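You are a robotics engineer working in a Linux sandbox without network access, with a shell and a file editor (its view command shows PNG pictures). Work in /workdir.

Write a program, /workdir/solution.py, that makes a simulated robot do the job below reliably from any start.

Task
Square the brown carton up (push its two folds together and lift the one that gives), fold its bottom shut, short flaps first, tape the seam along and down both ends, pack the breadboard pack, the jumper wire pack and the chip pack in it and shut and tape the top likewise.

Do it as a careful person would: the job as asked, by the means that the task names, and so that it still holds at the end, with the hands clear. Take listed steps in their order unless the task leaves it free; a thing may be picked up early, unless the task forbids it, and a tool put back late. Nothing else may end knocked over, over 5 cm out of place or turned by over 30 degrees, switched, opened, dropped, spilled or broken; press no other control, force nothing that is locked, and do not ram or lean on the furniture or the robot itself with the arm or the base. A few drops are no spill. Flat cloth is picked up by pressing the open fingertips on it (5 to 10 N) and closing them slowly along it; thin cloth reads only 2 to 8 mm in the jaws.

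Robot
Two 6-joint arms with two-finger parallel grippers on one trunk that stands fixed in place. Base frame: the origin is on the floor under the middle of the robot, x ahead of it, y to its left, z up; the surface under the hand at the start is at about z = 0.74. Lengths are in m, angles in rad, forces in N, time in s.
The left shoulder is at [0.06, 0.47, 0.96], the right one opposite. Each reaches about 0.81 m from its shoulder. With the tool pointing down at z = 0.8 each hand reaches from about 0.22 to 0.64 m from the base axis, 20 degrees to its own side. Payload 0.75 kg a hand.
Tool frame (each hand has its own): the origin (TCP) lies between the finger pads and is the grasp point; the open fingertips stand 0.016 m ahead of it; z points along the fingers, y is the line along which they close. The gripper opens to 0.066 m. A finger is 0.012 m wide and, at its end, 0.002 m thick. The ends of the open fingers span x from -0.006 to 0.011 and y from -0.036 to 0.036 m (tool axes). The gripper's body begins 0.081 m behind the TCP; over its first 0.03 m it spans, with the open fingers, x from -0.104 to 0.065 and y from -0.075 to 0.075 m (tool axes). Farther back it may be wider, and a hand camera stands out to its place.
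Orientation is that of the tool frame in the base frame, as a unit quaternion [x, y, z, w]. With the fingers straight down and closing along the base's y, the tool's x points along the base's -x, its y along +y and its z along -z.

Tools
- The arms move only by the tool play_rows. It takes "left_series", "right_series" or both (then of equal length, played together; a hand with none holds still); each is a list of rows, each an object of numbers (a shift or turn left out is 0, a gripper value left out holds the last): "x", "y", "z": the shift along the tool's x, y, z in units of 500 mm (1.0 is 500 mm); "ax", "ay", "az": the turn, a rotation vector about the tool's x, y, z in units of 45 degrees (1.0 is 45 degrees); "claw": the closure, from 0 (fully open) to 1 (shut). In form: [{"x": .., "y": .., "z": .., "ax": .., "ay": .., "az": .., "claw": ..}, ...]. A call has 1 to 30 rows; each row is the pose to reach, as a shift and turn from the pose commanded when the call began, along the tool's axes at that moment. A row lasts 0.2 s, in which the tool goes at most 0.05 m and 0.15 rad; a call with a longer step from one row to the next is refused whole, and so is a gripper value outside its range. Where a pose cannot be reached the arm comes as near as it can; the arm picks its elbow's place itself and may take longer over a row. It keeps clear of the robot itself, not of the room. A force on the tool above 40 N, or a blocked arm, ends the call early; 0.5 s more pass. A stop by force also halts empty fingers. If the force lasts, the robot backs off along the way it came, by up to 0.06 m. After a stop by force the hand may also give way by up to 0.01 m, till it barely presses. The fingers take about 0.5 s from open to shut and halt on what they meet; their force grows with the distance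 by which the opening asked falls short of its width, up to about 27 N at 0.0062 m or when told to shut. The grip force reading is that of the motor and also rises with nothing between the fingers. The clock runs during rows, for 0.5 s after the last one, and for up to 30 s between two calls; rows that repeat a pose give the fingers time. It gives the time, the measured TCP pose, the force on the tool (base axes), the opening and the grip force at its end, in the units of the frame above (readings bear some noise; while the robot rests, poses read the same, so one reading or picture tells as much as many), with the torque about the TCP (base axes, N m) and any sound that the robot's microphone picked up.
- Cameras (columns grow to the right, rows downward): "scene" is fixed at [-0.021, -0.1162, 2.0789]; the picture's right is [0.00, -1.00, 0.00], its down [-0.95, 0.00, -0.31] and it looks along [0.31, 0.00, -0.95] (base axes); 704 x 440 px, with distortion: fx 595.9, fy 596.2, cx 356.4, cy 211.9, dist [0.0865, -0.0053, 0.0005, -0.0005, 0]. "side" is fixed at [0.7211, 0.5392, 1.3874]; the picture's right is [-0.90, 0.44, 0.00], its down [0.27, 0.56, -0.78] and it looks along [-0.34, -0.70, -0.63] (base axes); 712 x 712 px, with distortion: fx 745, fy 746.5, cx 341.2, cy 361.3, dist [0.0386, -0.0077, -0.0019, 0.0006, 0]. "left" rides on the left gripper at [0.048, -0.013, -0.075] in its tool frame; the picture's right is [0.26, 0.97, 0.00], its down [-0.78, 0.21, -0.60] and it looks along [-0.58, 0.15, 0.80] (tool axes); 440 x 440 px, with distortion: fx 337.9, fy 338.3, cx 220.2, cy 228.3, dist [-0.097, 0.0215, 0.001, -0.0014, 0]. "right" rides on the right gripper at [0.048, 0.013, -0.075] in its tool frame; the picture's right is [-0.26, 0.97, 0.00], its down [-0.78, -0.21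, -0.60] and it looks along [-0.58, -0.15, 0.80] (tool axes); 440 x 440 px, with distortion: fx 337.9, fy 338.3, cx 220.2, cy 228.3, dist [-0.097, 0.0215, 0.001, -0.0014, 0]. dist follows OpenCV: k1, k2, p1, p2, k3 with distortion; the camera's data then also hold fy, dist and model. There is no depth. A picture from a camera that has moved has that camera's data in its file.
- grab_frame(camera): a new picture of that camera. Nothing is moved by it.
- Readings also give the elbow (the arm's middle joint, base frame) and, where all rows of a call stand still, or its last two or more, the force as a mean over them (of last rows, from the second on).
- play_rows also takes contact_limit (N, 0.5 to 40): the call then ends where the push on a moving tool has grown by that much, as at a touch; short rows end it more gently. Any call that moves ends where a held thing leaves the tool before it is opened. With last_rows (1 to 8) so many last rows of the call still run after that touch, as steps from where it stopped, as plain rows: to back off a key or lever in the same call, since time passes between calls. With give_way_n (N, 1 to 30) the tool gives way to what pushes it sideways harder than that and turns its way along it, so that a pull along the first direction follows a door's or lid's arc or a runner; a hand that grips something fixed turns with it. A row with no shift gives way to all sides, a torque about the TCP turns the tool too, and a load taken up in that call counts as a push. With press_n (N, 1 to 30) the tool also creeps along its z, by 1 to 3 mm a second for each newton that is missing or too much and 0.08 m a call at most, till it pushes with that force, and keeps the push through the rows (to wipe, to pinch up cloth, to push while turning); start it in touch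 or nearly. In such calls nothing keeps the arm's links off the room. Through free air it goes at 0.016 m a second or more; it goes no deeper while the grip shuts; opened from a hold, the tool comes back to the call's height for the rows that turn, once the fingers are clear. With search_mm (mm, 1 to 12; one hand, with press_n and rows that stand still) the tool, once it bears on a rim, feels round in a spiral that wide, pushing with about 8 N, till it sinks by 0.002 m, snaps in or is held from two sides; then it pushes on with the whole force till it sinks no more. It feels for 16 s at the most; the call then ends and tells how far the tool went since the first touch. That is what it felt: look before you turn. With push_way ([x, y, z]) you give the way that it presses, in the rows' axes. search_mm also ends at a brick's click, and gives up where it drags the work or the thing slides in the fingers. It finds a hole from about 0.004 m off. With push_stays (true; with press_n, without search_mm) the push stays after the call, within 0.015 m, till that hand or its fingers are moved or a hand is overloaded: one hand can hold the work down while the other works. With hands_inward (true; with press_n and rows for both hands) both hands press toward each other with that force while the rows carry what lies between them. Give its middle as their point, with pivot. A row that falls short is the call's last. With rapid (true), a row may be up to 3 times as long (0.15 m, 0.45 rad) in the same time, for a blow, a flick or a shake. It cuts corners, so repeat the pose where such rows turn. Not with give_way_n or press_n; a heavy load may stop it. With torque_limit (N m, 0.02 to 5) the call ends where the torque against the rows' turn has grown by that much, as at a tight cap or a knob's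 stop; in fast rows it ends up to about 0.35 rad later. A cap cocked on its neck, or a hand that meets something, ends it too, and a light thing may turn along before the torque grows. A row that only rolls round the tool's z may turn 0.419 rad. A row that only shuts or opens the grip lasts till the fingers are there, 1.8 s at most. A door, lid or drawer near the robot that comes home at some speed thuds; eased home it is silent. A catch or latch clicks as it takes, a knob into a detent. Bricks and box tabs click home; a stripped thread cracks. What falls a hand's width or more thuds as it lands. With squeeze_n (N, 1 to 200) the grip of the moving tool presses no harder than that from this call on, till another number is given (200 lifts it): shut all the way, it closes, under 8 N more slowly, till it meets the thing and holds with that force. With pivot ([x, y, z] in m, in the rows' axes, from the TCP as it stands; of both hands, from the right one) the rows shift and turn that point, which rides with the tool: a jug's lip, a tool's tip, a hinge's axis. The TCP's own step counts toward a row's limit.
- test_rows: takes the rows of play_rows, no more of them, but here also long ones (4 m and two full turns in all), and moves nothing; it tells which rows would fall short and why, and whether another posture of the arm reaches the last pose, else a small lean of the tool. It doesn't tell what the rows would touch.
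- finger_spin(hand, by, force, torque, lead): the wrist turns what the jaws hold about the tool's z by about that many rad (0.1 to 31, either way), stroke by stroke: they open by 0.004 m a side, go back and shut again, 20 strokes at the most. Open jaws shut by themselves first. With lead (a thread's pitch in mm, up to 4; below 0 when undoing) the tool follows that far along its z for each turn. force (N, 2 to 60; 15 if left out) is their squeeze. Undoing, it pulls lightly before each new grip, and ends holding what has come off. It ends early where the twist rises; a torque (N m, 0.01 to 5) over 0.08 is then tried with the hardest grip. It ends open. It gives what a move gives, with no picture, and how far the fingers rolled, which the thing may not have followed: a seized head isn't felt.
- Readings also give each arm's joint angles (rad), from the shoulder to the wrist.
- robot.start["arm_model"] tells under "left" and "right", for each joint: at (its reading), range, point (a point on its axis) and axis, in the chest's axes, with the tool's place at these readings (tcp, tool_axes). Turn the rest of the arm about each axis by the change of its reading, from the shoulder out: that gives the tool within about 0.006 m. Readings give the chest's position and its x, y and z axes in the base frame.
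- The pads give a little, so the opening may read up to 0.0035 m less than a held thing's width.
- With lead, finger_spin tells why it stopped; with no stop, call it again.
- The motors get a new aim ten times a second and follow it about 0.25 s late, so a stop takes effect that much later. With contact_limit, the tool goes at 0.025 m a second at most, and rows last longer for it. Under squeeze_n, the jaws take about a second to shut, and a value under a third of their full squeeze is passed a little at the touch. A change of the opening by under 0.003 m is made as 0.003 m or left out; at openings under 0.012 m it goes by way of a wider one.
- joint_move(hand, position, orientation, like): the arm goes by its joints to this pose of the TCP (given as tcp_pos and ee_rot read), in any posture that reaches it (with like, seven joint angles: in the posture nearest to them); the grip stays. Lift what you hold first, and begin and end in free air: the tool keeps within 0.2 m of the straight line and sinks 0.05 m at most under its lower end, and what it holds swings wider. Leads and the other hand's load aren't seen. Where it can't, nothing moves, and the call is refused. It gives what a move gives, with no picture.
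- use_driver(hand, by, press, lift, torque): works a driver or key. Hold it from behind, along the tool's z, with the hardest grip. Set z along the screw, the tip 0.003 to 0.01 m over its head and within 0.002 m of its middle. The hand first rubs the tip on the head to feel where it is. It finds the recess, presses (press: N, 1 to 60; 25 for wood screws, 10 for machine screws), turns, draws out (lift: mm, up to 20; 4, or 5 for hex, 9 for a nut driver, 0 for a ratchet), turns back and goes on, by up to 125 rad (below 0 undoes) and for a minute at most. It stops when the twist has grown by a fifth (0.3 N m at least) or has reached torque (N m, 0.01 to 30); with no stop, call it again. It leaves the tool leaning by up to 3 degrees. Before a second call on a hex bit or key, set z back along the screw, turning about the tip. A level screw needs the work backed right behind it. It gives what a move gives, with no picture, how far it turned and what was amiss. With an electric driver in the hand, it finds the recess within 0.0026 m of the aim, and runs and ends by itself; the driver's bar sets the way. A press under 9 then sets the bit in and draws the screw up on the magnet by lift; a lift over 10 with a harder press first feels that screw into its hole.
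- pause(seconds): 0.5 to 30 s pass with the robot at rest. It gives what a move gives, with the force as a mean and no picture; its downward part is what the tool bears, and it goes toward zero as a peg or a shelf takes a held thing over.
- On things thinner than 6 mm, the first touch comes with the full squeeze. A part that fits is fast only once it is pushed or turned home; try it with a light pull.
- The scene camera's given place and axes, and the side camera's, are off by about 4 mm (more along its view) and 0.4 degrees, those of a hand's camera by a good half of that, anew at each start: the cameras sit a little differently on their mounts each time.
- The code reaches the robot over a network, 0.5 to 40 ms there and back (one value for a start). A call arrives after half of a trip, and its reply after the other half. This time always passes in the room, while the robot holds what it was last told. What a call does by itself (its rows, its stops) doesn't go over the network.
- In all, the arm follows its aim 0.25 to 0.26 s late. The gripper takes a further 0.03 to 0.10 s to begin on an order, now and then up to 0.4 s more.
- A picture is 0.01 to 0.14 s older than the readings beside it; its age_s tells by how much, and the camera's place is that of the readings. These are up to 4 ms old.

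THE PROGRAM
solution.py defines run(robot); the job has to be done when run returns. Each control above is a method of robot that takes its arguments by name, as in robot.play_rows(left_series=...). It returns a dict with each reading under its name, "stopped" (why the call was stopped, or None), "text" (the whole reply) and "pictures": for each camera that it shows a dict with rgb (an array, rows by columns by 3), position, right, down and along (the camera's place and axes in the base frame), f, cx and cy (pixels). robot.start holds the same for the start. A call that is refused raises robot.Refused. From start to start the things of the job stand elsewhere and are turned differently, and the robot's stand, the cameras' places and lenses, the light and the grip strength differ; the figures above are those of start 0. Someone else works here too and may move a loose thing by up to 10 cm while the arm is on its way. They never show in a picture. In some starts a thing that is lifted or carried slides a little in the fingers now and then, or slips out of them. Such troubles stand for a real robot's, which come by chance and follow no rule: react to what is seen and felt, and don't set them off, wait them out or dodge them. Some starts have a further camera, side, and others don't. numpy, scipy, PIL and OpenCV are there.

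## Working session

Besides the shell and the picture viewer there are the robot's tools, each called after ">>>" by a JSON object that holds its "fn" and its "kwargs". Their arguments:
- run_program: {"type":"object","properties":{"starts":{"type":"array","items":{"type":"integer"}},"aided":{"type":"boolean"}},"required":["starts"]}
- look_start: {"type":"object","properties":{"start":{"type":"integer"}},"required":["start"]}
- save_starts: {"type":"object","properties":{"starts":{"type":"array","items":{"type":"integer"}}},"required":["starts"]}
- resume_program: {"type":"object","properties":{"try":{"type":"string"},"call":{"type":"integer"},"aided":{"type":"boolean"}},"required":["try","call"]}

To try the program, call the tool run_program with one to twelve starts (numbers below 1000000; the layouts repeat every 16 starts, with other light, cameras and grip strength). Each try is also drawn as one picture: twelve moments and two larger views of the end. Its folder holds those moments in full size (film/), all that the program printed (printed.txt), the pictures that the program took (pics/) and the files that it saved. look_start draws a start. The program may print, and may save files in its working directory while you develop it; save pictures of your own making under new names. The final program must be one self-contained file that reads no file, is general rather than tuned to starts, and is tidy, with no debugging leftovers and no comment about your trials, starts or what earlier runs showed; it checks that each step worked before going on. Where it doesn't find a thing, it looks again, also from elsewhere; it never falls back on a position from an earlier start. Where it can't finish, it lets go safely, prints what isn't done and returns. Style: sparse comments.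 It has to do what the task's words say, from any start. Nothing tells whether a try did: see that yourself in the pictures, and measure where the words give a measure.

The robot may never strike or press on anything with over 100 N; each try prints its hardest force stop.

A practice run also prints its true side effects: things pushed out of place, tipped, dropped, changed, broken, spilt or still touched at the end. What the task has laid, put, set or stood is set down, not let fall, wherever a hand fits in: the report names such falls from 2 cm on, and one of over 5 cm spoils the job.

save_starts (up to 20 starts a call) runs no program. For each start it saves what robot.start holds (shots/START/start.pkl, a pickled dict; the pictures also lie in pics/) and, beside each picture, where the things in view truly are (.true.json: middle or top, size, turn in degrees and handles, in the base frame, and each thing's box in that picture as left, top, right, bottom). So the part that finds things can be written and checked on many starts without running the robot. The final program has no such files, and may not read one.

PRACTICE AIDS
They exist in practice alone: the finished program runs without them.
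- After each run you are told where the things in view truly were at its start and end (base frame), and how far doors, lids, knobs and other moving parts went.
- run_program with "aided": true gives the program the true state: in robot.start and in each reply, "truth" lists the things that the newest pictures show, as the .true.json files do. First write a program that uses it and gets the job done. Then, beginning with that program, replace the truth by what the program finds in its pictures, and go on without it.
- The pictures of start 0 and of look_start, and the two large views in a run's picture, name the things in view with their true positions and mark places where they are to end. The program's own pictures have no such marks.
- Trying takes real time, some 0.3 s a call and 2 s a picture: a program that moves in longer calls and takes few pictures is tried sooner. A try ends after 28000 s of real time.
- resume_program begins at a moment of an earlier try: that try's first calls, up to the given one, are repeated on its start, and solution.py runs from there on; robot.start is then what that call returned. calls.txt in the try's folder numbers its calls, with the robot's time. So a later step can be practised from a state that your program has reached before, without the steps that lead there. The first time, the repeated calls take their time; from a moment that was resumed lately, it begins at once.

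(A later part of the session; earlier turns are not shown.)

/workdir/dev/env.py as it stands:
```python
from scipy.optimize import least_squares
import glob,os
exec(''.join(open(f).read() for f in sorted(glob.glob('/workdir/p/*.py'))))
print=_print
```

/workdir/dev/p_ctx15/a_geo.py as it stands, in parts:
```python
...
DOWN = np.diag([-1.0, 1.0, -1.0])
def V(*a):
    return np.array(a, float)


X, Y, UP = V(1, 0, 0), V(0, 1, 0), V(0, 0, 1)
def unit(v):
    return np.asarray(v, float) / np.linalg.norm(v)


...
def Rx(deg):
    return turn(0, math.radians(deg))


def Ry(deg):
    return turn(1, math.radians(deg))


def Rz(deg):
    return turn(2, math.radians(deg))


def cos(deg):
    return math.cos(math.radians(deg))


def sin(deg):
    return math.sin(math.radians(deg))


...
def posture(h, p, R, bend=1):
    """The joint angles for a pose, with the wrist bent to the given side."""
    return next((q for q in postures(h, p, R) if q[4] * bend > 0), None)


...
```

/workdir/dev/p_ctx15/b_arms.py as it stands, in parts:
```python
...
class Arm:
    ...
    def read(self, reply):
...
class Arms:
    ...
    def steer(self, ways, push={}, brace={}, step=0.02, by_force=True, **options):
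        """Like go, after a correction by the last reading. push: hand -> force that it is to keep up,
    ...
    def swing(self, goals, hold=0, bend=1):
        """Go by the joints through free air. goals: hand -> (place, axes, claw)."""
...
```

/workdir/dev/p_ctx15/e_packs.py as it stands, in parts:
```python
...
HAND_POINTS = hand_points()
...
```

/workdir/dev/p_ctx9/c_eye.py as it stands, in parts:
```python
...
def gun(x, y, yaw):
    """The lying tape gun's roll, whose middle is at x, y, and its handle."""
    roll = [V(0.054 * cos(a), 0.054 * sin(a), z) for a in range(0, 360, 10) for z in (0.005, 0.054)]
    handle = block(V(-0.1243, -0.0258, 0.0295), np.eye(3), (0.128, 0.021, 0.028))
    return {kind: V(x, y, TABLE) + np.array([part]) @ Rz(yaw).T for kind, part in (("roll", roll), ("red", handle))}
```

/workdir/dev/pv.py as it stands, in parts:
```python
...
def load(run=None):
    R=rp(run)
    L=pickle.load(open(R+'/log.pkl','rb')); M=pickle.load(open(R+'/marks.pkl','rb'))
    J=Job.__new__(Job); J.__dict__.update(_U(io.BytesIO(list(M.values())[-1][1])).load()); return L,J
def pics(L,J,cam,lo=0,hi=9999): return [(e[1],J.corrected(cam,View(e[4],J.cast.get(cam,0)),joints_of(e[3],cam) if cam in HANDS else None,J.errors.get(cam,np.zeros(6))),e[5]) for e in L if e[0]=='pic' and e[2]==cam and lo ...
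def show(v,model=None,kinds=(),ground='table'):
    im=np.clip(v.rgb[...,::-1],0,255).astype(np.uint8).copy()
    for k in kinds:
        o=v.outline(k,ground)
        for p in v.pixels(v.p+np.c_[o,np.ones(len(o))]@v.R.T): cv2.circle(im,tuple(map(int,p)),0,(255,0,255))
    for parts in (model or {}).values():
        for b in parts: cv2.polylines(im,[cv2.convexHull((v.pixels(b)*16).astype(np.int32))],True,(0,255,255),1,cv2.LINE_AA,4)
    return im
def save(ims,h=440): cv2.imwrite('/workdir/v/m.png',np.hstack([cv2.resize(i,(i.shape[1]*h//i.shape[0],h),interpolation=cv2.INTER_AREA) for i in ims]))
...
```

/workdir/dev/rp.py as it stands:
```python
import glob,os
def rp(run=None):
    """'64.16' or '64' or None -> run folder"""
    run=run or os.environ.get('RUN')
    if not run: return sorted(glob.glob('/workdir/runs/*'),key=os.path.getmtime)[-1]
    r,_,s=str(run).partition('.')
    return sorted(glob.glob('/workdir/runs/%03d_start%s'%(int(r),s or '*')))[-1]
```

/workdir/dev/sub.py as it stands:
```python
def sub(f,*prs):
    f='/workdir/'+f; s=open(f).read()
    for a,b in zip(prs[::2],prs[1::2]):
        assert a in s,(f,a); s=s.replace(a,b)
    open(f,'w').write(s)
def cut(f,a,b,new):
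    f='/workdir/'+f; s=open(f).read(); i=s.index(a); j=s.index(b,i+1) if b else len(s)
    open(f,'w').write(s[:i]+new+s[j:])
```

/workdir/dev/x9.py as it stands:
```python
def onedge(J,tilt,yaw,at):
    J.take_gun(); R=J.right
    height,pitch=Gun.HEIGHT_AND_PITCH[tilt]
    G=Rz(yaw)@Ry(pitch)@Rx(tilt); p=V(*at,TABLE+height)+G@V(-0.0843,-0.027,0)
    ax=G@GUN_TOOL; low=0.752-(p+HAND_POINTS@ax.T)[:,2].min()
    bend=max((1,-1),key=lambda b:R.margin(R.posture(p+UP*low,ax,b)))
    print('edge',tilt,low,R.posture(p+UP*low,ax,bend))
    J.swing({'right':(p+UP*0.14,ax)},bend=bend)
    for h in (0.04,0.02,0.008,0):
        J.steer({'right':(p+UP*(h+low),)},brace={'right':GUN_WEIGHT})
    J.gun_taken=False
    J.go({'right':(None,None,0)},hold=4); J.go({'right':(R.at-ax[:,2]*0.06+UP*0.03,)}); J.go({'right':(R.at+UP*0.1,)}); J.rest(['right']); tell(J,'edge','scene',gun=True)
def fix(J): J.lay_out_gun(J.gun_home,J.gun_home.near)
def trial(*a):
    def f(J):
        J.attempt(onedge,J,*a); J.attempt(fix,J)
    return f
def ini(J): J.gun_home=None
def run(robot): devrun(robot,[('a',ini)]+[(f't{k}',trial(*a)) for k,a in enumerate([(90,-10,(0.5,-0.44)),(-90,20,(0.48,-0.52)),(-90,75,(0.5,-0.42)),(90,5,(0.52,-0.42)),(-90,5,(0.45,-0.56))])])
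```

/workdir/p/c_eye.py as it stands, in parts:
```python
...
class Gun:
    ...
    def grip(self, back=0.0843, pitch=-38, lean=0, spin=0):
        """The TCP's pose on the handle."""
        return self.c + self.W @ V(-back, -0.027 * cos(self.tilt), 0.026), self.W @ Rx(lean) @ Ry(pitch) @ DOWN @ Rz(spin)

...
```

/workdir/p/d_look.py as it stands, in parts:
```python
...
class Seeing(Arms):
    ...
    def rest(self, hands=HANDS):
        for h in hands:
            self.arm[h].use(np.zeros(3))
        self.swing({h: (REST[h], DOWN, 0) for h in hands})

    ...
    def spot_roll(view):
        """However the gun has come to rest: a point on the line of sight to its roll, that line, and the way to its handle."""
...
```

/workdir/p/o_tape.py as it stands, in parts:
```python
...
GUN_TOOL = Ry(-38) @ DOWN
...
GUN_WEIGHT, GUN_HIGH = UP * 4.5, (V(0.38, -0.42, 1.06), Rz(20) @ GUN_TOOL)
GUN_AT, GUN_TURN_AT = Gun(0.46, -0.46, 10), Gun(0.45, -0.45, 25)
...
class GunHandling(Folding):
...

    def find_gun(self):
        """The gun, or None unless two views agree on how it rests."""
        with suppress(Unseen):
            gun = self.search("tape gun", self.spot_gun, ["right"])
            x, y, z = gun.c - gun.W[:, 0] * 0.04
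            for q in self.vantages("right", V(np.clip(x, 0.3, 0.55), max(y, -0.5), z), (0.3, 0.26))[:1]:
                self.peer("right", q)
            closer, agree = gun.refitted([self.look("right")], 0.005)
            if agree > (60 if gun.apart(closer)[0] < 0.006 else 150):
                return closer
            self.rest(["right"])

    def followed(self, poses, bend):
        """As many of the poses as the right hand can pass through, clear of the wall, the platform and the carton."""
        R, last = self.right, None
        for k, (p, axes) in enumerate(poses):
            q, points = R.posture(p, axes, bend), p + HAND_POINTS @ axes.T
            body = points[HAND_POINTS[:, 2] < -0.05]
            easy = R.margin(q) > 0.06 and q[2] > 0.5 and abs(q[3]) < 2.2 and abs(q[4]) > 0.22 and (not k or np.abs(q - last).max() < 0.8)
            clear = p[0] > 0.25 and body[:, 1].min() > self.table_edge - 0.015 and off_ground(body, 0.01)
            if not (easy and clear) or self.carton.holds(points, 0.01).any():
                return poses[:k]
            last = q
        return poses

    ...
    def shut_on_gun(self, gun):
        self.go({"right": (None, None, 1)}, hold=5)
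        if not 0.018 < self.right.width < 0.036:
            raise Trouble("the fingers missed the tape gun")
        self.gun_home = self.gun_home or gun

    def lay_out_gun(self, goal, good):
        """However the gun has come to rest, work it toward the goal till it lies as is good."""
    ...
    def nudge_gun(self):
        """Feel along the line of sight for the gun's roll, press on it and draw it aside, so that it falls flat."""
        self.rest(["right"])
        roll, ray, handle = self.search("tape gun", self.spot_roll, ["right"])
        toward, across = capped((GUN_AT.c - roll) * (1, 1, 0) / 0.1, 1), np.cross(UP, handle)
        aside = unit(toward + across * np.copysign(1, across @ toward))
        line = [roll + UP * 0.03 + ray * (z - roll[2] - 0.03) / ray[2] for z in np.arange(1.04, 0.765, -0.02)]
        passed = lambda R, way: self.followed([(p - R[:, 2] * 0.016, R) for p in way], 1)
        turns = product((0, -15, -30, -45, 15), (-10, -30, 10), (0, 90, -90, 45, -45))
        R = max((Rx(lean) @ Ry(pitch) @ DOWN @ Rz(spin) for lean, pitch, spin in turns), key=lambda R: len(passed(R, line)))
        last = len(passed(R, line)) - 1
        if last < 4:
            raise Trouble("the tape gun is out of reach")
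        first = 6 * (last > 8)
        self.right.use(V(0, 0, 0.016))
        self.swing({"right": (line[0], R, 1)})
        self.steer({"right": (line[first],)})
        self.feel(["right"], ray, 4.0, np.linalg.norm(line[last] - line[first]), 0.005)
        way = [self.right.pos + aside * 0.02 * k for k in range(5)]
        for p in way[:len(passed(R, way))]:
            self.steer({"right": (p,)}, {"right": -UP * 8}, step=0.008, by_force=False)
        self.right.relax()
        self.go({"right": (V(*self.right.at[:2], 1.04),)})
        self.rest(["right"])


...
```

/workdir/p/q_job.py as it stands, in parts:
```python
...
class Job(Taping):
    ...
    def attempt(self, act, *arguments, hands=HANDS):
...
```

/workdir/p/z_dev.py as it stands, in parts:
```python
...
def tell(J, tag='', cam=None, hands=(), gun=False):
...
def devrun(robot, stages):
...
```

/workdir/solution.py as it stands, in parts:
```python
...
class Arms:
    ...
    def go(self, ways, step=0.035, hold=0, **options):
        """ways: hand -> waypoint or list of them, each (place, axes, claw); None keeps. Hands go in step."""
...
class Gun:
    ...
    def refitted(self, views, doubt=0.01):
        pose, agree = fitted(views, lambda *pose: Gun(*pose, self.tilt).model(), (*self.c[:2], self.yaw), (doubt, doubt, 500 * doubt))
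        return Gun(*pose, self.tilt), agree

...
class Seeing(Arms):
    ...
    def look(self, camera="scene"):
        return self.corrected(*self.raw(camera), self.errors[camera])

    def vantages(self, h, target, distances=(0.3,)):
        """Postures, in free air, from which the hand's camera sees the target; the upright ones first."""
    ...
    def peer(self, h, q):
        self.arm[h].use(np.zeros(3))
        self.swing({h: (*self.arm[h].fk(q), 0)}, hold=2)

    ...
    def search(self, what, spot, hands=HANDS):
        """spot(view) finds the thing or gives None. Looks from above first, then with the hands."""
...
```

>>> {"fn": "resume_program", "kwargs": {"try": "088_start52", "call": 216, "aided": true}}

```text
start 52: the program ran to its end; ended at 642 s after 307 calls; force stops 0; side effects: kit gun is still touched; picture: runs/090_start52/film.png
truly, at the start (base frame, m): brown carton middle [0.365, -0.11, 0.742], turned -90.0 degrees; breadboard pack middle [0.568, 0.031, 0.75], turned -20.0 degrees; brown carton inside top [0.32, -0.11, 0.813], turned -90.0 degrees; jumper wire pack middle [0.395, 0.143, 0.753], turned -43.0 degrees; chip pack middle [0.402, 0.057, 0.752], turned -173.0 degrees; brown carton back wall middle [0.365, -0.25, 0.751], turned to 178.0 degrees (shut 90.0, open 0.0); brown carton back bottom flap middle [0.279, -0.25, 0.751], turned to 0.0 degrees (shut 90.0, open 0.0); brown carton back top flap middle [0.451, -0.25, 0.751], turned to 0.0 degrees (shut 90.0, open 0.0); brown carton left wall middle [0.365, -0.08, 0.748], turned to 2.0 degrees (shut 90.0, open 0.0); brown carton front bottom flap middle [0.279, -0.11, 0.742], turned to 0.0 degrees (shut 90.0, open 0.0); brown carton left bottom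 flap middle [0.283, -0.08, 0.748], turned to 0.0 degrees (shut 90.0, open 0.0); brown carton front top flap middle [0.451, -0.11, 0.742], turned to 0.0 degrees (shut 90.0, open 0.0); brown carton left top flap middle [0.447, -0.08, 0.748], turned to 0.0 degrees (shut 90.0, open 0.0); red tape gun middle [0.414, -0.461, 0.769], turned 10.0 degrees; red meter lead middle [0.57, 0.408, 0.806]; black meter lead middle [0.577, 0.406, 0.806]
truly, at the end (base frame, m): brown carton middle [0.266, -0.078, 0.861], turned -89.0 degrees; breadboard pack middle [0.374, 0.56, 0.81], turned 0.0 degrees; brown carton inside top [0.338, -0.077, 0.906], turned -89.0 degrees; jumper wire pack middle [0.376, 0.475, 0.813], turned -1.0 degrees; chip pack middle [0.371, 0.391, 0.812], turned -180.0 degrees; red tape gun middle [0.2, -0.615, 0.766], turned -7.0 degrees; brown carton left bottom flap middle [0.335, -0.011, 0.923], turned to 66.1 degrees (shut 90.0, open 0.0); brown carton left wall middle [0.336, 0.022, 0.861], turned to 87.2 degrees (shut 90.0, open 0.0); brown carton right bottom flap middle [0.34, -0.149, 0.922], turned to 66.9 degrees (shut 90.0, open 0.0); brown carton right wall middle [0.34, -0.182, 0.861], turned to 87.2 degrees (shut 90.0, open 0.0); brown carton front bottom flap middle [0.266, -0.078, 0.948], turned to 0.1 degrees (shut 90.0, open 0.0); brown carton left top flap middle [0.336, 0.022, 0.779], turned to 0.0 degrees (shut 90.0, open 0.0); brown carton back bottom flap middle [0.41, -0.082, 0.948], turned to 0.0 degrees (shut 90.0, open 0.0); red meter lead middle [0.57, 0.408, 0.806]; brown carton back wall middle [0.41, -0.082, 0.861], turned to 92.8 degrees (shut 90.0, open 0.0); black meter lead middle [0.577, 0.406, 0.806]
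truly, parts that move: brown carton back wall turns from 90 (shut) to 0 (open) degrees: 178 at the start, 45 to 178 on the way, 92.8 at the end; brown carton back bottom flap turns from 90 (shut) to 0 (open) degrees: 0 at the start, 0 to 0 on the way, 0 at the end; brown carton back top flap turns from 90 (shut) to 0 (open) degrees: 0 at the start, -0.7 to 3.1 on the way, -0 at the end; brown carton left wall turns from 90 (shut) to 0 (open) degrees: 2 at the start, 2 to 135 on the way, 87.2 at the end; brown carton front bottom flap turns from 90 (shut) to 0 (open) degrees: 0 at the start, 0 to 0.1 on the way, 0.1 at the end; brown carton left bottom flap turns from 90 (shut) to 0 (open) degrees: 0 at the start, 0 to 130.7 on the way, 66.1 at the end; brown carton front top flap turns from 90 (shut) to 0 (open) degrees: 0 at the start, 0 to 7.5 on the way, 1.5 at the end; brown carton left top flap turns from 90 (shut) to 0 (open) degrees: 0 at the start, 0 to 0 on the way, 0 at the end
NOTE@236 the right upper arm leant on something, up to 16 N
!!@236 a move was stopped: stopped in row 2 (right hand): the arm was blocked [('onedge', 1980)]
NOTE@237 the right upper arm leant on something, up to 37 N
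NOTE@237 hardest press of base, trunk or arm so far: 36 N
NOTE@238 the right upper arm leant on something, up to 8 N
NOTE@238 hardest press of base, trunk or arm so far: 36 N
NOTE@239 the right upper arm leant on something, up to 8 N
NOTE@239 hardest press of base, trunk or arm so far: 36 N
```

```bash
cd /workdir && grep -v "^NOTE" runs/090_start52/dev.txt | cut -c1-170 | sed -E 's/[a-z]+f=[0-9]+ //g' | head -70
```

```text
== a 216
== t0 216
<gun@219> ('450,-445', 'y11 s0') true 414,-461,769 y10 t0 err 2,-2
edge 90 0.0754975917644568 [-0.4062  0.8223  2.437   1.988   1.6942 -1.7751]
STOP@236 stopped in row 2 (right hand): the arm was blocked (hand on something 
Trying again: a move was stopped: stopped in row 2 (right hand): the arm was blocked (hand on something outside); the commanded pose is now the measured one.
!!@236 a move was stopped: stopped in row 2 (right hand): the arm was blocked [('onedge', 1980)]
STOP@237 stopped in row 4 (right hand): the arm was blocked (upper arm on somet
<gun@244> ('468,-485', 'y-43 s180') true 445,-453,767 y-46 t176 err 3,1
moved 253
<gun@256> ('459,-461', 'y9 s180') true 419,-459,767 y10 t176 err 2,3
moved 265
<gun@268> ('449,-450', 'y24 s180') true 411,-457,767 y26 t176 err -0,2
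turned 279
<gun@282> ('425,-406', 'y25 s0') true 396,-430,769 y24 t0 err 1,-2
moved 291
<gun@294> ('451,-445', 'y12 s0') true 415,-461,769 y11 t0 err 2,-2
== t1 294
<gun@297> ('451,-445', 'y12 s0') true 415,-461,769 y11 t0 err 2,-2
edge -90 0.06532261333508604 [ 0.1728  0.9304  2.5682 -2.2828  2.0407  2.1393]
Trying again: a move was stopped: out of reach.
!!@315 a move was stopped: out of reach [('onedge', 1980)]
<gun@331> None true 200,-615,766 y-6 t90 err None
<gun@342> None true 200,-615,766 y-6 t90 err None
Trying again: the tape gun is out of reach.
!!@344 the tape gun is out of reach [('fix', 1981), ('lay_out_gun', 1492), ('nudge_gun', 1588)]
== t2 349
<gun@360> None true 200,-615,766 y-7 t90 err None
<gun@371> None true 200,-615,766 y-7 t90 err None
Trying again: the tape gun is out of reach.
!!@373 the tape gun is out of reach [('onedge', 1970), ('take_gun', 1504), ('lay_out_gun', 1492), ('nudge_gun', 1588)]
<gun@389> None true 200,-615,766 y-7 t90 err None
<gun@400> None true 200,-615,766 y-7 t90 err None
Trying again: the tape gun is out of reach.
!!@402 the tape gun is out of reach [('fix', 1981), ('lay_out_gun', 1492), ('nudge_gun', 1588)]
== t3 407
<gun@418> None true 200,-615,766 y-7 t90 err None
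<gun@429> None true 200,-615,766 y-7 t90 err None
Trying again: the tape gun is out of reach.
!!@431 the tape gun is out of reach [('onedge', 1970), ('take_gun', 1504), ('lay_out_gun', 1492), ('nudge_gun', 1588)]
<gun@447> None true 200,-615,766 y-7 t90 err None
<gun@458> None true 200,-615,766 y-7 t90 err None
Trying again: the tape gun is out of reach.
!!@460 the tape gun is out of reach [('fix', 1981), ('lay_out_gun', 1492), ('nudge_gun', 1588)]
== t4 465
<gun@476> None true 200,-615,766 y-7 t90 err None
<gun@487> None true 200,-615,766 y-7 t90 err None
Trying again: the tape gun is out of reach.
!!@489 the tape gun is out of reach [('onedge', 1970), ('take_gun', 1504), ('lay_out_gun', 1492), ('nudge_gun', 1588)]
<gun@505> None true 200,-615,766 y-7 t90 err None
<gun@516> None true 200,-615,766 y-7 t90 err None
Trying again: the tape gun is out of reach.
!!@518 the tape gun is out of reach [('fix', 1981), ('lay_out_gun', 1492), ('nudge_gun', 1588)]
```

```bash
cd /workdir && python3 - <<'E'
exec(open('/workdir/dev/env.py').read())
for tilt,at in ((80,(0.54,-0.33)),(-80,(0.54,-0.5))):
  for yaw in (-40,-20,0,20,40):
    G=Rz(yaw)@Rx(tilt); p=V(*at,0)+G@V(-0.0843,-0.027,0); p[2]=0.815; ax=G@GUN_TOOL
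    pts=p+HAND_POINTS@ax.T
    print(tilt,yaw,posture('right',p,ax,1).round(2),pts.min(0).round(3),pts.max(0).round(3))
E
```

```text
80 -40 [ 0.6   0.74  2.34 -2.73  1.37 -1.7 ] [ 0.257 -0.416  0.749] [ 0.493 -0.227  0.907]
80 -20 [ 0.26  0.74  2.43  2.85  1.46 -1.69] [ 0.261 -0.474  0.749] [ 0.478 -0.283  0.907]
80 0 [-0.07  0.74  2.31  2.16  1.38 -1.6 ] [ 0.299 -0.525  0.749] [ 0.48  -0.31   0.907]
80 20 [-0.23  0.79  2.03  1.61  1.41 -1.36] [ 0.361 -0.577  0.749] [ 0.535 -0.339  0.907]
80 40 [-0.27  0.92  1.64  1.25  1.61 -1.13] [ 0.413 -0.602  0.749] [ 0.592 -0.367  0.907]
-80 -40 [ 0.48  0.99  1.48 -1.08  1.77  1.09] [ 0.407 -0.47   0.749] [ 0.586 -0.235  0.907]
-80 -20 [ 0.5   0.83  1.9  -1.36  1.51  1.27] [ 0.358 -0.5    0.749] [ 0.532 -0.262  0.907]
-80 0 [ 0.42  0.75  2.22 -1.8   1.39  1.52] [ 0.299 -0.53   0.749] [ 0.48  -0.314  0.907]
-80 20 [ 0.17  0.74  2.44 -2.42  1.46  1.7 ] [ 0.264 -0.556  0.749] [ 0.481 -0.365  0.907]
-80 40 [-0.21  0.74  2.46  3.13  1.49  1.68] [ 0.263 -0.61   0.749] [ 0.499 -0.421  0.907]
```

```bash
cd /workdir && python3 - <<'E'
exec(open('dev/sub.py').read())
cut('dev/x9.py','    height,pitch','    J.gun_taken','''    G=Rz(yaw)@Rx(tilt); p=V(*at,0)+G@V(-0.0843,-0.027,0); p[2]=0.822; ax=G@GUN_TOOL
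    J.swing({'right':(p+UP*0.12,Rz(yaw)@GUN_TOOL)}); J.swing({'right':(p+UP*0.1,ax)})
    for h in (0.04,0.02,0.008,0):
        J.steer({'right':(p+UP*h,)},brace={'right':GUN_WEIGHT})
''')
sub('dev/x9.py','[(90,-10,(0.5,-0.44)),(-90,20,(0.48,-0.52)),(-90,75,(0.5,-0.42)),(90,5,(0.52,-0.42)),(-90,5,(0.45,-0.56))]','[(85,30,(0.54,-0.34)),(-85,-20,(0.52,-0.53)),(88,40,(0.5,-0.34)),(-88,-30,(0.52,-0.55))]','J.attempt(onedge,J,*a); J.attempt(fix,J)','onedge(J,*a); fix(J)')
E
./mk dev/x9.py 88.52 close a
```

```text
resume 088_start52 216
```

>>> {"fn": "resume_program", "kwargs": {"try": "088_start52", "call": 216, "aided": true}}

```text
start 52: the program ran to its end; ended at 312 s after 23 calls; force stops 0; side effects: kit gun is still touched; picture: runs/091_start52/film.png
truly, at the start (base frame, m): brown carton middle [0.365, -0.11, 0.742], turned -90.0 degrees; breadboard pack middle [0.568, 0.031, 0.75], turned -20.0 degrees; brown carton inside top [0.32, -0.11, 0.813], turned -90.0 degrees; jumper wire pack middle [0.395, 0.143, 0.753], turned -43.0 degrees; chip pack middle [0.402, 0.057, 0.752], turned -173.0 degrees; brown carton back wall middle [0.365, -0.25, 0.751], turned to 178.0 degrees (shut 90.0, open 0.0); brown carton back bottom flap middle [0.279, -0.25, 0.751], turned to 0.0 degrees (shut 90.0, open 0.0); brown carton back top flap middle [0.451, -0.25, 0.751], turned to 0.0 degrees (shut 90.0, open 0.0); brown carton left wall middle [0.365, -0.08, 0.748], turned to 2.0 degrees (shut 90.0, open 0.0); brown carton front bottom flap middle [0.279, -0.11, 0.742], turned to 0.0 degrees (shut 90.0, open 0.0); brown carton left bottom flap middle [0.283, -0.08, 0.748], turned to 0.0 degrees (shut 90.0, open 0.0); brown carton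 front top flap middle [0.451, -0.11, 0.742], turned to 0.0 degrees (shut 90.0, open 0.0); brown carton left top flap middle [0.447, -0.08, 0.748], turned to 0.0 degrees (shut 90.0, open 0.0); red tape gun middle [0.414, -0.461, 0.769], turned 10.0 degrees; red meter lead middle [0.57, 0.408, 0.806]; black meter lead middle [0.577, 0.406, 0.806]
truly, at the end (base frame, m): brown carton middle [0.266, -0.078, 0.861], turned -89.0 degrees; breadboard pack middle [0.374, 0.56, 0.81], turned 0.0 degrees; brown carton inside top [0.338, -0.077, 0.906], turned -89.0 degrees; jumper wire pack middle [0.376, 0.475, 0.813], turned -1.0 degrees; chip pack middle [0.371, 0.391, 0.812], turned -180.0 degrees; red tape gun middle [0.512, -0.411, 0.884], turned 34.0 degrees; brown carton right wall middle [0.34, -0.182, 0.861], turned to 87.2 degrees (shut 90.0, open 0.0); brown carton right top flap middle [0.339, -0.182, 0.779], turned to -0.0 degrees (shut 90.0, open 0.0); brown carton right bottom flap middle [0.34, -0.149, 0.922], turned to 66.9 degrees (shut 90.0, open 0.0); brown carton left bottom flap middle [0.335, -0.011, 0.923], turned to 66.1 degrees (shut 90.0, open 0.0); brown carton left wall middle [0.336, 0.022, 0.861], turned to 87.2 degrees (shut 90.0, open 0.0); brown carton back wall middle [0.41, -0.082, 0.861], turned to 92.8 degrees (shut 90.0, open 0.0); brown carton back bottom flap middle [0.41, -0.082, 0.948], turned to 0.0 degrees (shut 90.0, open 0.0); brown carton front bottom flap middle [0.266, -0.078, 0.948], turned to 0.1 degrees (shut 90.0, open 0.0); brown carton back top flap middle [0.41, -0.082, 0.775], turned to -0.0 degrees (shut 90.0, open 0.0); brown carton left top flap middle [0.336, 0.022, 0.779], turned to 0.0 degrees (shut 90.0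, open 0.0)
truly, parts that move: brown carton back wall turns from 90 (shut) to 0 (open) degrees: 178 at the start, 92.8 to 178 on the way, 92.8 at the end; brown carton back bottom flap turns from 90 (shut) to 0 (open) degrees: 0 at the start, 0 to 0 on the way, 0 at the end; brown carton back top flap turns from 90 (shut) to 0 (open) degrees: 0 at the start, 0 to 0 on the way, -0 at the end; brown carton left wall turns from 90 (shut) to 0 (open) degrees: 2 at the start, 2 to 87.2 on the way, 87.2 at the end; brown carton front bottom flap turns from 90 (shut) to 0 (open) degrees: 0 at the start, 0 to 0.1 on the way, 0.1 at the end; brown carton left bottom flap turns from 90 (shut) to 0 (open) degrees: 0 at the start, 0 to 66.1 on the way, 66.1 at the end; brown carton front top flap turns from 90 (shut) to 0 (open) degrees: 0 at the start, 0 to 1.5 on the way, 1.5 at the end; brown carton left top flap turns from 90 (shut) to 0 (open) degrees: 0 at the start, 0 to 0 on the way, 0 at the end
NOTE@238 the right forearm leant on something, up to 11 N
NOTE@239 the right forearm leant on something, up to 18 N
EXC Trouble('a move was stopped: stopped in row 3 (right hand): the arm was blocked (hand on something outside); the commanded pose is now the measure
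```

```bash
cd /workdir && grep -v "^NOTE" runs/091_start52/dev.txt | cut -c1-170 | sed -E 's/[a-z]+f=[0-9]+ //g' | head -70
```

```text
== a 216
== t0 216
<gun@219> ('450,-445', 'y11 s0') true 414,-461,769 y10 t0 err 2,-2
STOP@239 stopped in row 3 (right hand): the arm was blocked (hand on something 
EXC Trouble('a move was stopped: stopped in row 3 (right hand): the arm was blocked (hand on something outside); the commanded pose is now the measured one') [('f', 1980)
```

```bash
cd /workdir && python3 - <<'E'
exec(open('dev/sub.py').read())
sub('dev/x9.py','[(85,30,(0.54,-0.34)),(-85,-20,(0.52,-0.53)),(88,40,(0.5,-0.34)),(-88,-30,(0.52,-0.55))]','[(-85,-20,(0.52,-0.53)),(-88,-30,(0.52,-0.56)),(85,22,(0.55,-0.26)),(-85,-15,(0.53,-0.5)),(88,22,(0.55,-0.26))]')
E
./mk dev/x9.py 88.52 close a
```

```text
resume 088_start52 216
```

>>> {"fn": "resume_program", "kwargs": {"try": "088_start52", "call": 216, "aided": true}}

```text
start 52: the program ran to its end; ended at 327 s after 33 calls; force stops 0; side effects: kit gun is still touched; picture: runs/092_start52/film.png
truly, at the start (base frame, m): brown carton middle [0.365, -0.11, 0.742], turned -90.0 degrees; breadboard pack middle [0.568, 0.031, 0.75], turned -20.0 degrees; brown carton inside top [0.32, -0.11, 0.813], turned -90.0 degrees; jumper wire pack middle [0.395, 0.143, 0.753], turned -43.0 degrees; chip pack middle [0.402, 0.057, 0.752], turned -173.0 degrees; brown carton back wall middle [0.365, -0.25, 0.751], turned to 178.0 degrees (shut 90.0, open 0.0); brown carton back bottom flap middle [0.279, -0.25, 0.751], turned to 0.0 degrees (shut 90.0, open 0.0); brown carton back top flap middle [0.451, -0.25, 0.751], turned to 0.0 degrees (shut 90.0, open 0.0); brown carton left wall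 middle [0.365, -0.08, 0.748], turned to 2.0 degrees (shut 90.0, open 0.0); brown carton front bottom flap middle [0.279, -0.11, 0.742], turned to 0.0 degrees (shut 90.0, open 0.0); brown carton left bottom flap middle [0.283, -0.08, 0.748], turned to 0.0 degrees (shut 90.0, open 0.0); brown carton front top flap middle [0.451, -0.11, 0.742], turned to 0.0 degrees (shut 90.0, open 0.0); brown carton left top flap middle [0.447, -0.08, 0.748], turned to 0.0 degrees (shut 90.0, open 0.0); red tape gun middle [0.414, -0.461, 0.769], turned 10.0 degrees; red meter lead middle [0.57, 0.408, 0.806]; black meter lead middle [0.577, 0.406, 0.806]
truly, at the end (base frame, m): brown carton middle [0.266, -0.078, 0.861], turned -89.0 degrees; breadboard pack middle [0.374, 0.56, 0.81], turned 0.0 degrees; brown carton inside top [0.338, -0.077, 0.906], turned -89.0 degrees; jumper wire pack middle [0.376, 0.475, 0.813], turned -1.0 degrees; chip pack middle [0.371, 0.391, 0.812], turned -180.0 degrees; red tape gun middle [0.308, -0.552, 0.8], turned -16.0 degrees; brown carton left bottom flap middle [0.335, -0.011, 0.923], turned to 66.1 degrees (shut 90.0, open 0.0); brown carton left wall middle [0.336, 0.022, 0.861], turned to 87.2 degrees (shut 90.0, open 0.0); brown carton right bottom flap middle [0.34, -0.149, 0.922], turned to 66.9 degrees (shut 90.0, open 0.0); brown carton right wall middle [0.34, -0.182, 0.861], turned to 87.2 degrees (shut 90.0, open 0.0); brown carton front bottom flap middle [0.266, -0.078, 0.948], turned to 0.1 degrees (shut 90.0, open 0.0); brown carton left top flap middle [0.336, 0.022, 0.779], turned to 0.0 degrees (shut 90.0, open 0.0); brown carton right top flap middle [0.339, -0.182, 0.779], turned to -0.0 degrees (shut 90.0, open 0.0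); brown carton back bottom flap middle [0.41, -0.082, 0.948], turned to 0.0 degrees (shut 90.0, open 0.0); red meter lead middle [0.57, 0.408, 0.806]; brown carton back wall middle [0.41, -0.082, 0.861], turned to 92.8 degrees (shut 90.0, open 0.0)
truly, parts that move: brown carton back wall turns from 90 (shut) to 0 (open) degrees: 178 at the start, 92.8 to 178 on the way, 92.8 at the end; brown carton back bottom flap turns from 90 (shut) to 0 (open) degrees: 0 at the start, 0 to 0 on the way, 0 at the end; brown carton back top flap turns from 90 (shut) to 0 (open) degrees: 0 at the start, 0 to 0 on the way, -0 at the end; brown carton left wall turns from 90 (shut) to 0 (open) degrees: 2 at the start, 2 to 87.2 on the way, 87.2 at the end; brown carton front bottom flap turns from 90 (shut) to 0 (open) degrees: 0 at the start, 0 to 0.1 on the way, 0.1 at the end; brown carton left bottom flap turns from 90 (shut) to 0 (open) degrees: 0 at the start, 0 to 66.1 on the way, 66.1 at the end; brown carton front top flap turns from 90 (shut) to 0 (open) degrees: 0 at the start, 0 to 0 on the way, 0 at the end; brown carton left top flap turns from 90 (shut) to 0 (open) degrees: 0 at the start, 0 to 0 on the way, 0 at the end
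EXC Trouble('the tape gun is out of reach') [('f', 1980), ('fix', 1977), ('lay_out_gun', 1500), ('new', 1915), ('move_gun', 1549), ('new', 1915), ('nu
```

```bash
cd /workdir && cat runs/092_start52/dev.txt | cut -c1-170 | sed -E 's/[a-z]+f=[0-9]+ //g' | head -70
```

```text
== a 216
== t0 216
<gun@219> ('450,-445', 'y11 s0') true 414,-461,769 y10 t0 err 2,-2
<edge@240> lw=87 | 266,-78,861 y-89 t90 | 308,-552,800 y-16 t27 
<gun@247> ('348,-557', 'y-2 s0') true 308,-552,800 y-16 t27 err 3,-15
EXC Trouble('the tape gun is out of reach') [('f', 1980), ('fix', 1977), ('lay_out_gun', 1500), ('new', 1915), ('move_gun', 1549), ('new', 1915), ('nudge_gun', 1588)] cal
```

```bash
cd /workdir && python3 - <<'E'
exec(open('/workdir/dev/pv.py').read())
L,J=load('92.52')
ims=[show(v) for n,v,t in pics(L,J,'scene',240,240)]+[show(v) for n,v,t in pics(L,J,'right',241,260)][-1:]
ims[0]=ims[0][100:400,380:704]
save(ims,380)
E
```

```text
(no output)
```

View /workdir/v/m.png

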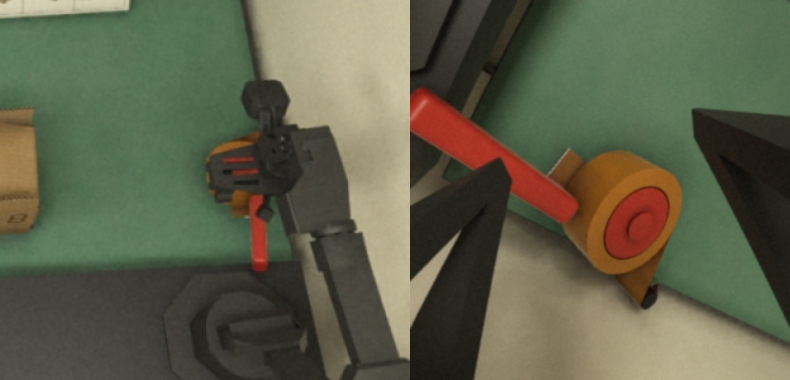

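```bash
cd /workdir && cat > dev/nud.py <<'E'
exec(open('/workdir/dev/pv.py').read())
L,J=load('92.52'); print(J.table_edge); J.carton
for cam in('scene','right'):
  for n,v,t in pics(L,J,cam,240,260):
    s=J.spot_roll(v); print(n,cam,s and [x.round(2) for x in s])
    if s:
        roll,ray,handle=s
        line = [roll + UP * 0.03 + ray * (z - roll[2] - 0.03) / ray[2] for z in np.arange(1.04, 0.765, -0.02)]
        passed = lambda R, way: J.followed([(p - R[:, 2] * 0.016, R) for p in way], 1)
        turns = list(product((0, -15, -30, -45, 15), (-10, -30, 10), (0, 90, -90, 45, -45)))
        print('  ',line[0].round(2),max((len(passed(Rx(lean) @ Ry(pitch) @ DOWN @ Rz(spin),line)),lean,pitch,spin) for lean, pitch, spin in turns))
for x in (0.28,0.31,0.35,0.4,0.5,0.6):
  out=[]
  for y in (-0.6,-0.55,-0.45,-0.35):
    roll=V(x,y,0.8); o=[]
    for ray in (unit(roll-V(-0.02,-0.116,2.08)),-UP):
        line = [roll + UP * 0.03 + ray * (z - roll[2] - 0.03) / ray[2] for z in np.arange(1.04, 0.765, -0.02)]
        o.append(max(len(passed(Rx(lean) @ Ry(pitch) @ DOWN @ Rz(spin),line)) for lean, pitch, spin in turns))
    out.append(o)
  print(x,out)
E
python3 dev/nud.py
```

```text
-0.6279999999999999
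240 scene [array([ 0.28, -0.55,  0.8 ]), array([ 0.22, -0.35, -0.91]), array([-1.  , -0.06,  0.  ])]
   [ 0.23 -0.47  1.04] (0, 15, 10, 90)
241 scene [array([ 0.28, -0.55,  0.8 ]), array([ 0.22, -0.35, -0.91]), array([-1.  , -0.08,  0.  ])]
   [ 0.23 -0.47  1.04] (0, 15, 10, 90)
244 scene [array([ 0.32, -0.54,  0.8 ]), array([ 0.24, -0.34, -0.91]), array([-0.93, -0.38,  0.  ])]
   [ 0.26 -0.46  1.04] (14, 0, 10, 0)
249 scene [array([ 0.28, -0.55,  0.8 ]), array([ 0.22, -0.35, -0.91]), array([-0.98, -0.18,  0.  ])]
   [ 0.23 -0.47  1.04] (0, 15, 10, 90)
243 right [array([ 0.36, -0.55,  0.8 ]), array([ 0.18, -0.43, -0.88]), array([-0.93, -0.36,  0.  ])]
   [ 0.31 -0.44  1.04] (14, 0, 10, -90)
247 right [array([ 0.34, -0.55,  0.8 ]), array([ 0.44, -0.34, -0.83]), array([-0.99, -0.14,  0.  ])]
   [ 0.23 -0.46  1.04] (0, 15, 10, 90)
0.28 [[0, 14], [0, 14], [0, 14], [0, 14]]
0.31 [[14, 14], [14, 14], [14, 14], [14, 14]]
0.35 [[14, 14], [14, 14], [14, 14], [14, 14]]
0.4 [[14, 14], [14, 14], [14, 14], [14, 14]]
0.5 [[14, 14], [14, 14], [14, 14], [14, 14]]
0.6 [[14, 14], [14, 14], [14, 14], [14, 14]]
```

```bash
cd /workdir && python3 - <<'E'
exec(open('dev/sub.py').read())
sub('p/o_tape.py','''    def find_gun(self):
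''','''    def close_look(self, x, y, z):
        for q in self.vantages("right", V(np.clip(x, 0.3, 0.55), max(y, -0.5), z), (0.3, 0.26))[:1]:
            self.peer("right", q)
        return self.look("right")

    def find_gun(self):
''','''            x, y, z = gun.c - gun.W[:, 0] * 0.04
            for q in self.vantages("right", V(np.clip(x, 0.3, 0.55), max(y, -0.5), z), (0.3, 0.26))[:1]:
                self.peer("right", q)
            closer, agree = gun.refitted([self.look("right")], 0.005)
''','''            closer, agree = gun.refitted([self.close_look(*gun.c - gun.W[:, 0] * 0.04)], 0.005)
''','clear = p[0] > 0.25 and','clear = p[0] > (0.25 if p[2] < 0.9 else 0.2) and',
'''        roll, ray, handle = self.search("tape gun", self.spot_roll, ["right"])
''','''        found = self.search("tape gun", self.spot_roll, ["right"])
        roll, ray, handle = self.spot_roll(self.close_look(*found[0])) or found
''')
sub('dev/x9.py','J.go({\'right\':(R.at-ax[:,2]*0.06+UP*0.03,)}); J.go({\'right\':(R.at+UP*0.1,)})','J.go({\'right\':(R.at-ax[:,2]*0.07,)},0.01); J.go({\'right\':(R.at+UP*0.15,)})','[(-85,-20,(0.52,-0.53)),','[')
sub('dev/x9.py',"[('a',ini)]","[('a',fix)]")
E
grep -c . solution.py; ./mk dev/x9.py 92.52 239 a
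```

```text
1695
resume 092_start52 239
```

>>> {"fn": "resume_program", "kwargs": {"try": "092_start52", "call": 239, "aided": true}}

```text
start 52: the program ran to its end; ended at 547 s after 193 calls; force stops 0; side effects: kit gun is still touched; picture: runs/093_start52/film.png
truly, at the start (base frame, m): brown carton middle [0.365, -0.11, 0.742], turned -90.0 degrees; breadboard pack middle [0.568, 0.031, 0.75], turned -20.0 degrees; brown carton inside top [0.32, -0.11, 0.813], turned -90.0 degrees; jumper wire pack middle [0.395, 0.143, 0.753], turned -43.0 degrees; chip pack middle [0.402, 0.057, 0.752], turned -173.0 degrees; brown carton back wall middle [0.365, -0.25, 0.751], turned to 178.0 degrees (shut 90.0, open 0.0); brown carton back bottom flap middle [0.279, -0.25, 0.751], turned to 0.0 degrees (shut 90.0, open 0.0); brown carton back top flap middle [0.451, -0.25, 0.751], turned to 0.0 degrees (shut 90.0, open 0.0); brown carton left wall middle [0.365, -0.08, 0.748], turned to 2.0 degrees (shut 90.0, open 0.0); brown carton front bottom flap middle [0.279, -0.11, 0.742], turned to 0.0 degrees (shut 90.0, open 0.0); brown carton left bottom flap middle [0.283, -0.08, 0.748], turned to 0.0 degrees (shut 90.0, open 0.0); brown carton front top flap middle [0.451, -0.11, 0.742], turned to 0.0 degrees (shut 90.0, open 0.0); brown carton left top flap middle [0.447, -0.08, 0.748], turned to 0.0 degrees (shut 90.0, open 0.0); red tape gun middle [0.414, -0.461, 0.769], turned 10.0 degrees; red meter lead middle [0.57, 0.408, 0.806]; black meter lead middle [0.577, 0.406, 0.806]
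truly, at the end (base frame, m): brown carton middle [0.266, -0.078, 0.861], turned -89.0 degrees; breadboard pack middle [0.374, 0.56, 0.81], turned 0.0 degrees; brown carton inside top [0.338, -0.077, 0.906], turned -89.0 degrees; jumper wire pack middle [0.376, 0.475, 0.813], turned -1.0 degrees; chip pack middle [0.371, 0.391, 0.812], turned -180.0 degrees; red tape gun middle [0.236, -0.381, 0.823], turned 14.0 degrees; brown carton right wall middle [0.34, -0.182, 0.861], turned to 87.2 degrees (shut 90.0, open 0.0); brown carton right bottom flap middle [0.34, -0.149, 0.922], turned to 66.9 degrees (shut 90.0, open 0.0); brown carton left bottom flap middle [0.335, -0.011, 0.923], turned to 66.1 degrees (shut 90.0, open 0.0); brown carton left wall middle [0.336, 0.022, 0.861], turned to 87.2 degrees (shut 90.0, open 0.0); brown carton right top flap middle [0.339, -0.182, 0.779], turned to -0.0 degrees (shut 90.0, open 0.0); brown carton front bottom flap middle [0.266, -0.078, 0.948], turned to 0.1 degrees (shut 90.0, open 0.0); brown carton back bottom flap middle [0.41, -0.082, 0.948], turned to 0.0 degrees (shut 90.0, open 0.0); brown carton left top flap middle [0.336, 0.022, 0.779], turned to 0.0 degrees (shut 90.0, open 0.0); brown carton back wall middle [0.41, -0.082, 0.861], turned to 92.8 degrees (shut 90.0, open 0.0); brown carton front top flap middle [0.267, -0.078, 0.775], turned to 1.5 degrees (shut 90.0, open 0.0)
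truly, parts that move: brown carton back wall turns from 90 (shut) to 0 (open) degrees: 178 at the start, 92.8 to 178 on the way, 92.8 at the end; brown carton back bottom flap turns from 90 (shut) to 0 (open) degrees: 0 at the start, 0 to 0 on the way, 0 at the end; brown carton back top flap turns from 90 (shut) to 0 (open) degrees: 0 at the start, 0 to 0 on the way, -0 at the end; brown carton left wall turns from 90 (shut) to 0 (open) degrees: 2 at the start, 2 to 87.2 on the way, 87.2 at the end; brown carton front bottom flap turns from 90 (shut) to 0 (open) degrees: 0 at the start, 0 to 0.1 on the way, 0.1 at the end; brown carton left bottom flap turns from 90 (shut) to 0 (open) degrees: 0 at the start, 0 to 66.1 on the way, 66.1 at the end; brown carton front top flap turns from 90 (shut) to 0 (open) degrees: 0 at the start, 0 to 1.5 on the way, 1.5 at the end; brown carton left top flap turns from 90 (shut) to 0 (open) degrees: 0 at the start, 0 to 0 on the way, 0 at the end
EXC Trouble('the tape gun is out of reach') [('f', 1983), ('fix', 1980), ('lay_out_gun', 1494), ('new', 1918), ('nudge_gun', 1591)] call 432
```

```bash
cd /workdir && cat runs/093_start52/dev.txt | cut -c1-170 | sed -E 's/[a-z]+f=[0-9]+ //g' | head -70
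```

```text
== a 239
<gun@246> ('348,-558', 'y-3 s0') true 309,-552,800 y-16 t27 err 2,-16
nudged 283
moved 283
<gun@286> ('370,-531', 'y-9 s0') true 331,-535,769 y-9 t0 err 1,-2
moved 295
<gun@298> ('450,-447', 'y11 s0') true 414,-463,769 y10 t0 err 2,-2
== t0 298
<gun@301> ('450,-447', 'y11 s0') true 414,-463,769 y10 t0 err 2,-2
<edge@322> lw=87 | 266,-78,861 y-89 t90 | 253,-477,769 y-96 t0 
<gun@325> ('260,-514', 'y-95 s0') true 253,-477,769 y-96 t0 err -1,0
nudged 364
moved 364
<gun@367> ('320,-503', 'y-80 s0') true 304,-469,769 y-81 t0 err -2,0
moved 376
<gun@379> ('457,-463', 'y10 s0') true 421,-478,769 y9 t0 err 1,-2
== t1 379
<gun@382> ('457,-463', 'y10 s0') true 421,-478,769 y9 t0 err 1,-2
<edge@406> lw=87 | 266,-78,861 y-89 t90 | 236,-381,823 y14 t90 
<gun@417> None true 236,-381,823 y14 t90 err None
<gun@428> None true 236,-381,823 y14 t90 err None
EXC Trouble('the tape gun is out of reach') [('f', 1983), ('fix', 1980), ('lay_out_gun', 1494), ('new', 1918), ('nudge_gun', 1591)] call 432
```

```bash
cd /workdir && cat > dev/x9.py <<'E'
def onedge(J,lean,yaw,at):
    gun=J.lay_out_gun(GUN_TURN_AT,GUN_TURN_AT.near); R_=J.right
    (tail, R), ahead = gun.grip(0.165, 0, 0, 0), gun.W[:, 0]
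    arc = lambda angle: tail + 0.28 * (UP * sin(angle) + ahead * (1 - cos(angle)))
    J.swing({"right": (tail + UP * 0.05, R, 0.25)})
    J.steer({"right": (tail + UP * 0.012,)})
    J.steer({"right": (tail,)}, step=0.006)
    J.shut_on_gun(gun)
    J.go({"right": [(arc(20),), (arc(40),), (arc(55),), (arc(55) + UP * 0.08,)]}, 0.015)
    ax=Rz(yaw)@Rx(lean)@DOWN
    J.swing({'right':(V(*at,1.06),Rz(yaw)@DOWN)}); J.go({'right':(V(*at,0.97),ax)},0.015)
    J.go({'right':(V(*at,0.92),)},0.01)
    J.go({'right':(None,None,0)},hold=4); J.go({'right':(R_.at-ax[:,2]*0.06,)},0.02); J.go({'right':(R_.at+UP*0.1,)}); J.rest(['right']); tell(J,'edge','scene',gun=True)
def fix(J): J.lay_out_gun(J.gun_home,J.gun_home.near)
def trial(*a):
    def f(J):
        onedge(J,*a); fix(J)
    return f
def ini(J): J.gun_home=None
def run(robot): devrun(robot,[('a',ini)]+[(f't{k}',trial(*a)) for k,a in enumerate([(50,-75,(0.34,-0.46)),(-50,100,(0.36,-0.45)),(50,-60,(0.36,-0.5))])])
E
python3 - <<'E'
exec(open('/workdir/dev/env.py').read())
for lean,yaw,at in [(50,-75,(0.34,-0.46)),(-50,100,(0.36,-0.45)),(50,-60,(0.36,-0.5))]:
    ax=Rz(yaw)@Rx(lean)@DOWN; print(ax[:,2].round(2),posture('right',V(*at,0.92),ax).round(2),posture('right',V(*at,1.06),Rz(yaw)@DOWN).round(2))
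E
./mk dev/x9.py 88.52 close a
```

```text
[ 0.74  0.2  -0.64] [-0.22 -0.47  2.8   1.57  0.36 -0.32] [ 0.04 -0.26  1.85  0.    1.55  1.34]
[ 0.75  0.13 -0.64] [-0.04 -0.41  2.76  1.95  0.18  2.61] [ 0.07 -0.2   1.79  0.    1.55 -1.68]
[ 0.66  0.38 -0.64] [-0.57 -0.23  2.61  1.3   0.78 -0.52] [-0.1  -0.19  1.78  0.    1.55  0.95]
resume 088_start52 216
```

```bash
cd /workdir && sed -i 's/\[(50,-75,(0.34,-0.46)),(-50,100,(0.36,-0.45)),(50,-60,(0.36,-0.5))\]/[(50,-60,(0.44,-0.44)),(-50,50,(0.42,-0.38)),(50,-125,(0.42,-0.4)),(-50,115,(0.44,-0.45))]/' dev/x9.py && python3 - <<'E'
exec(open('/workdir/dev/env.py').read())
for lean,yaw,at in [(50,-60,(0.44,-0.44)),(-50,50,(0.42,-0.38)),(50,-125,(0.42,-0.4)),(-50,115,(0.44,-0.45))]:
    ax=Rz(yaw)@Rx(lean)@DOWN; print(ax[:,2].round(2),posture('right',V(*at,0.92),ax).round(2),posture('right',V(*at,1.06),Rz(yaw)@DOWN).round(2))
E
./mk dev/x9.py 88.52 close a
```

```text
[ 0.66  0.38 -0.64] [-0.19 -0.06  2.43  1.5   0.52 -0.43] [0.08 0.07 1.48 0.   1.59 1.13]
[ 0.59 -0.49 -0.64] [ 0.66  0.09  2.23 -1.12  0.98  0.53] [ 0.24  0.04  1.53  0.    1.58 -0.63]
[ 0.63 -0.44 -0.64] [ 0.59  0.03  2.32 -1.21  0.87 -2.63] [0.19 0.02 1.54 0.   1.58 2.37]
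[ 0.69  0.32 -0.64] [-0.18 -0.08  2.45  1.57  0.46  2.71] [ 0.05  0.07  1.49  0.    1.59 -1.95]
resume 088_start52 216
```

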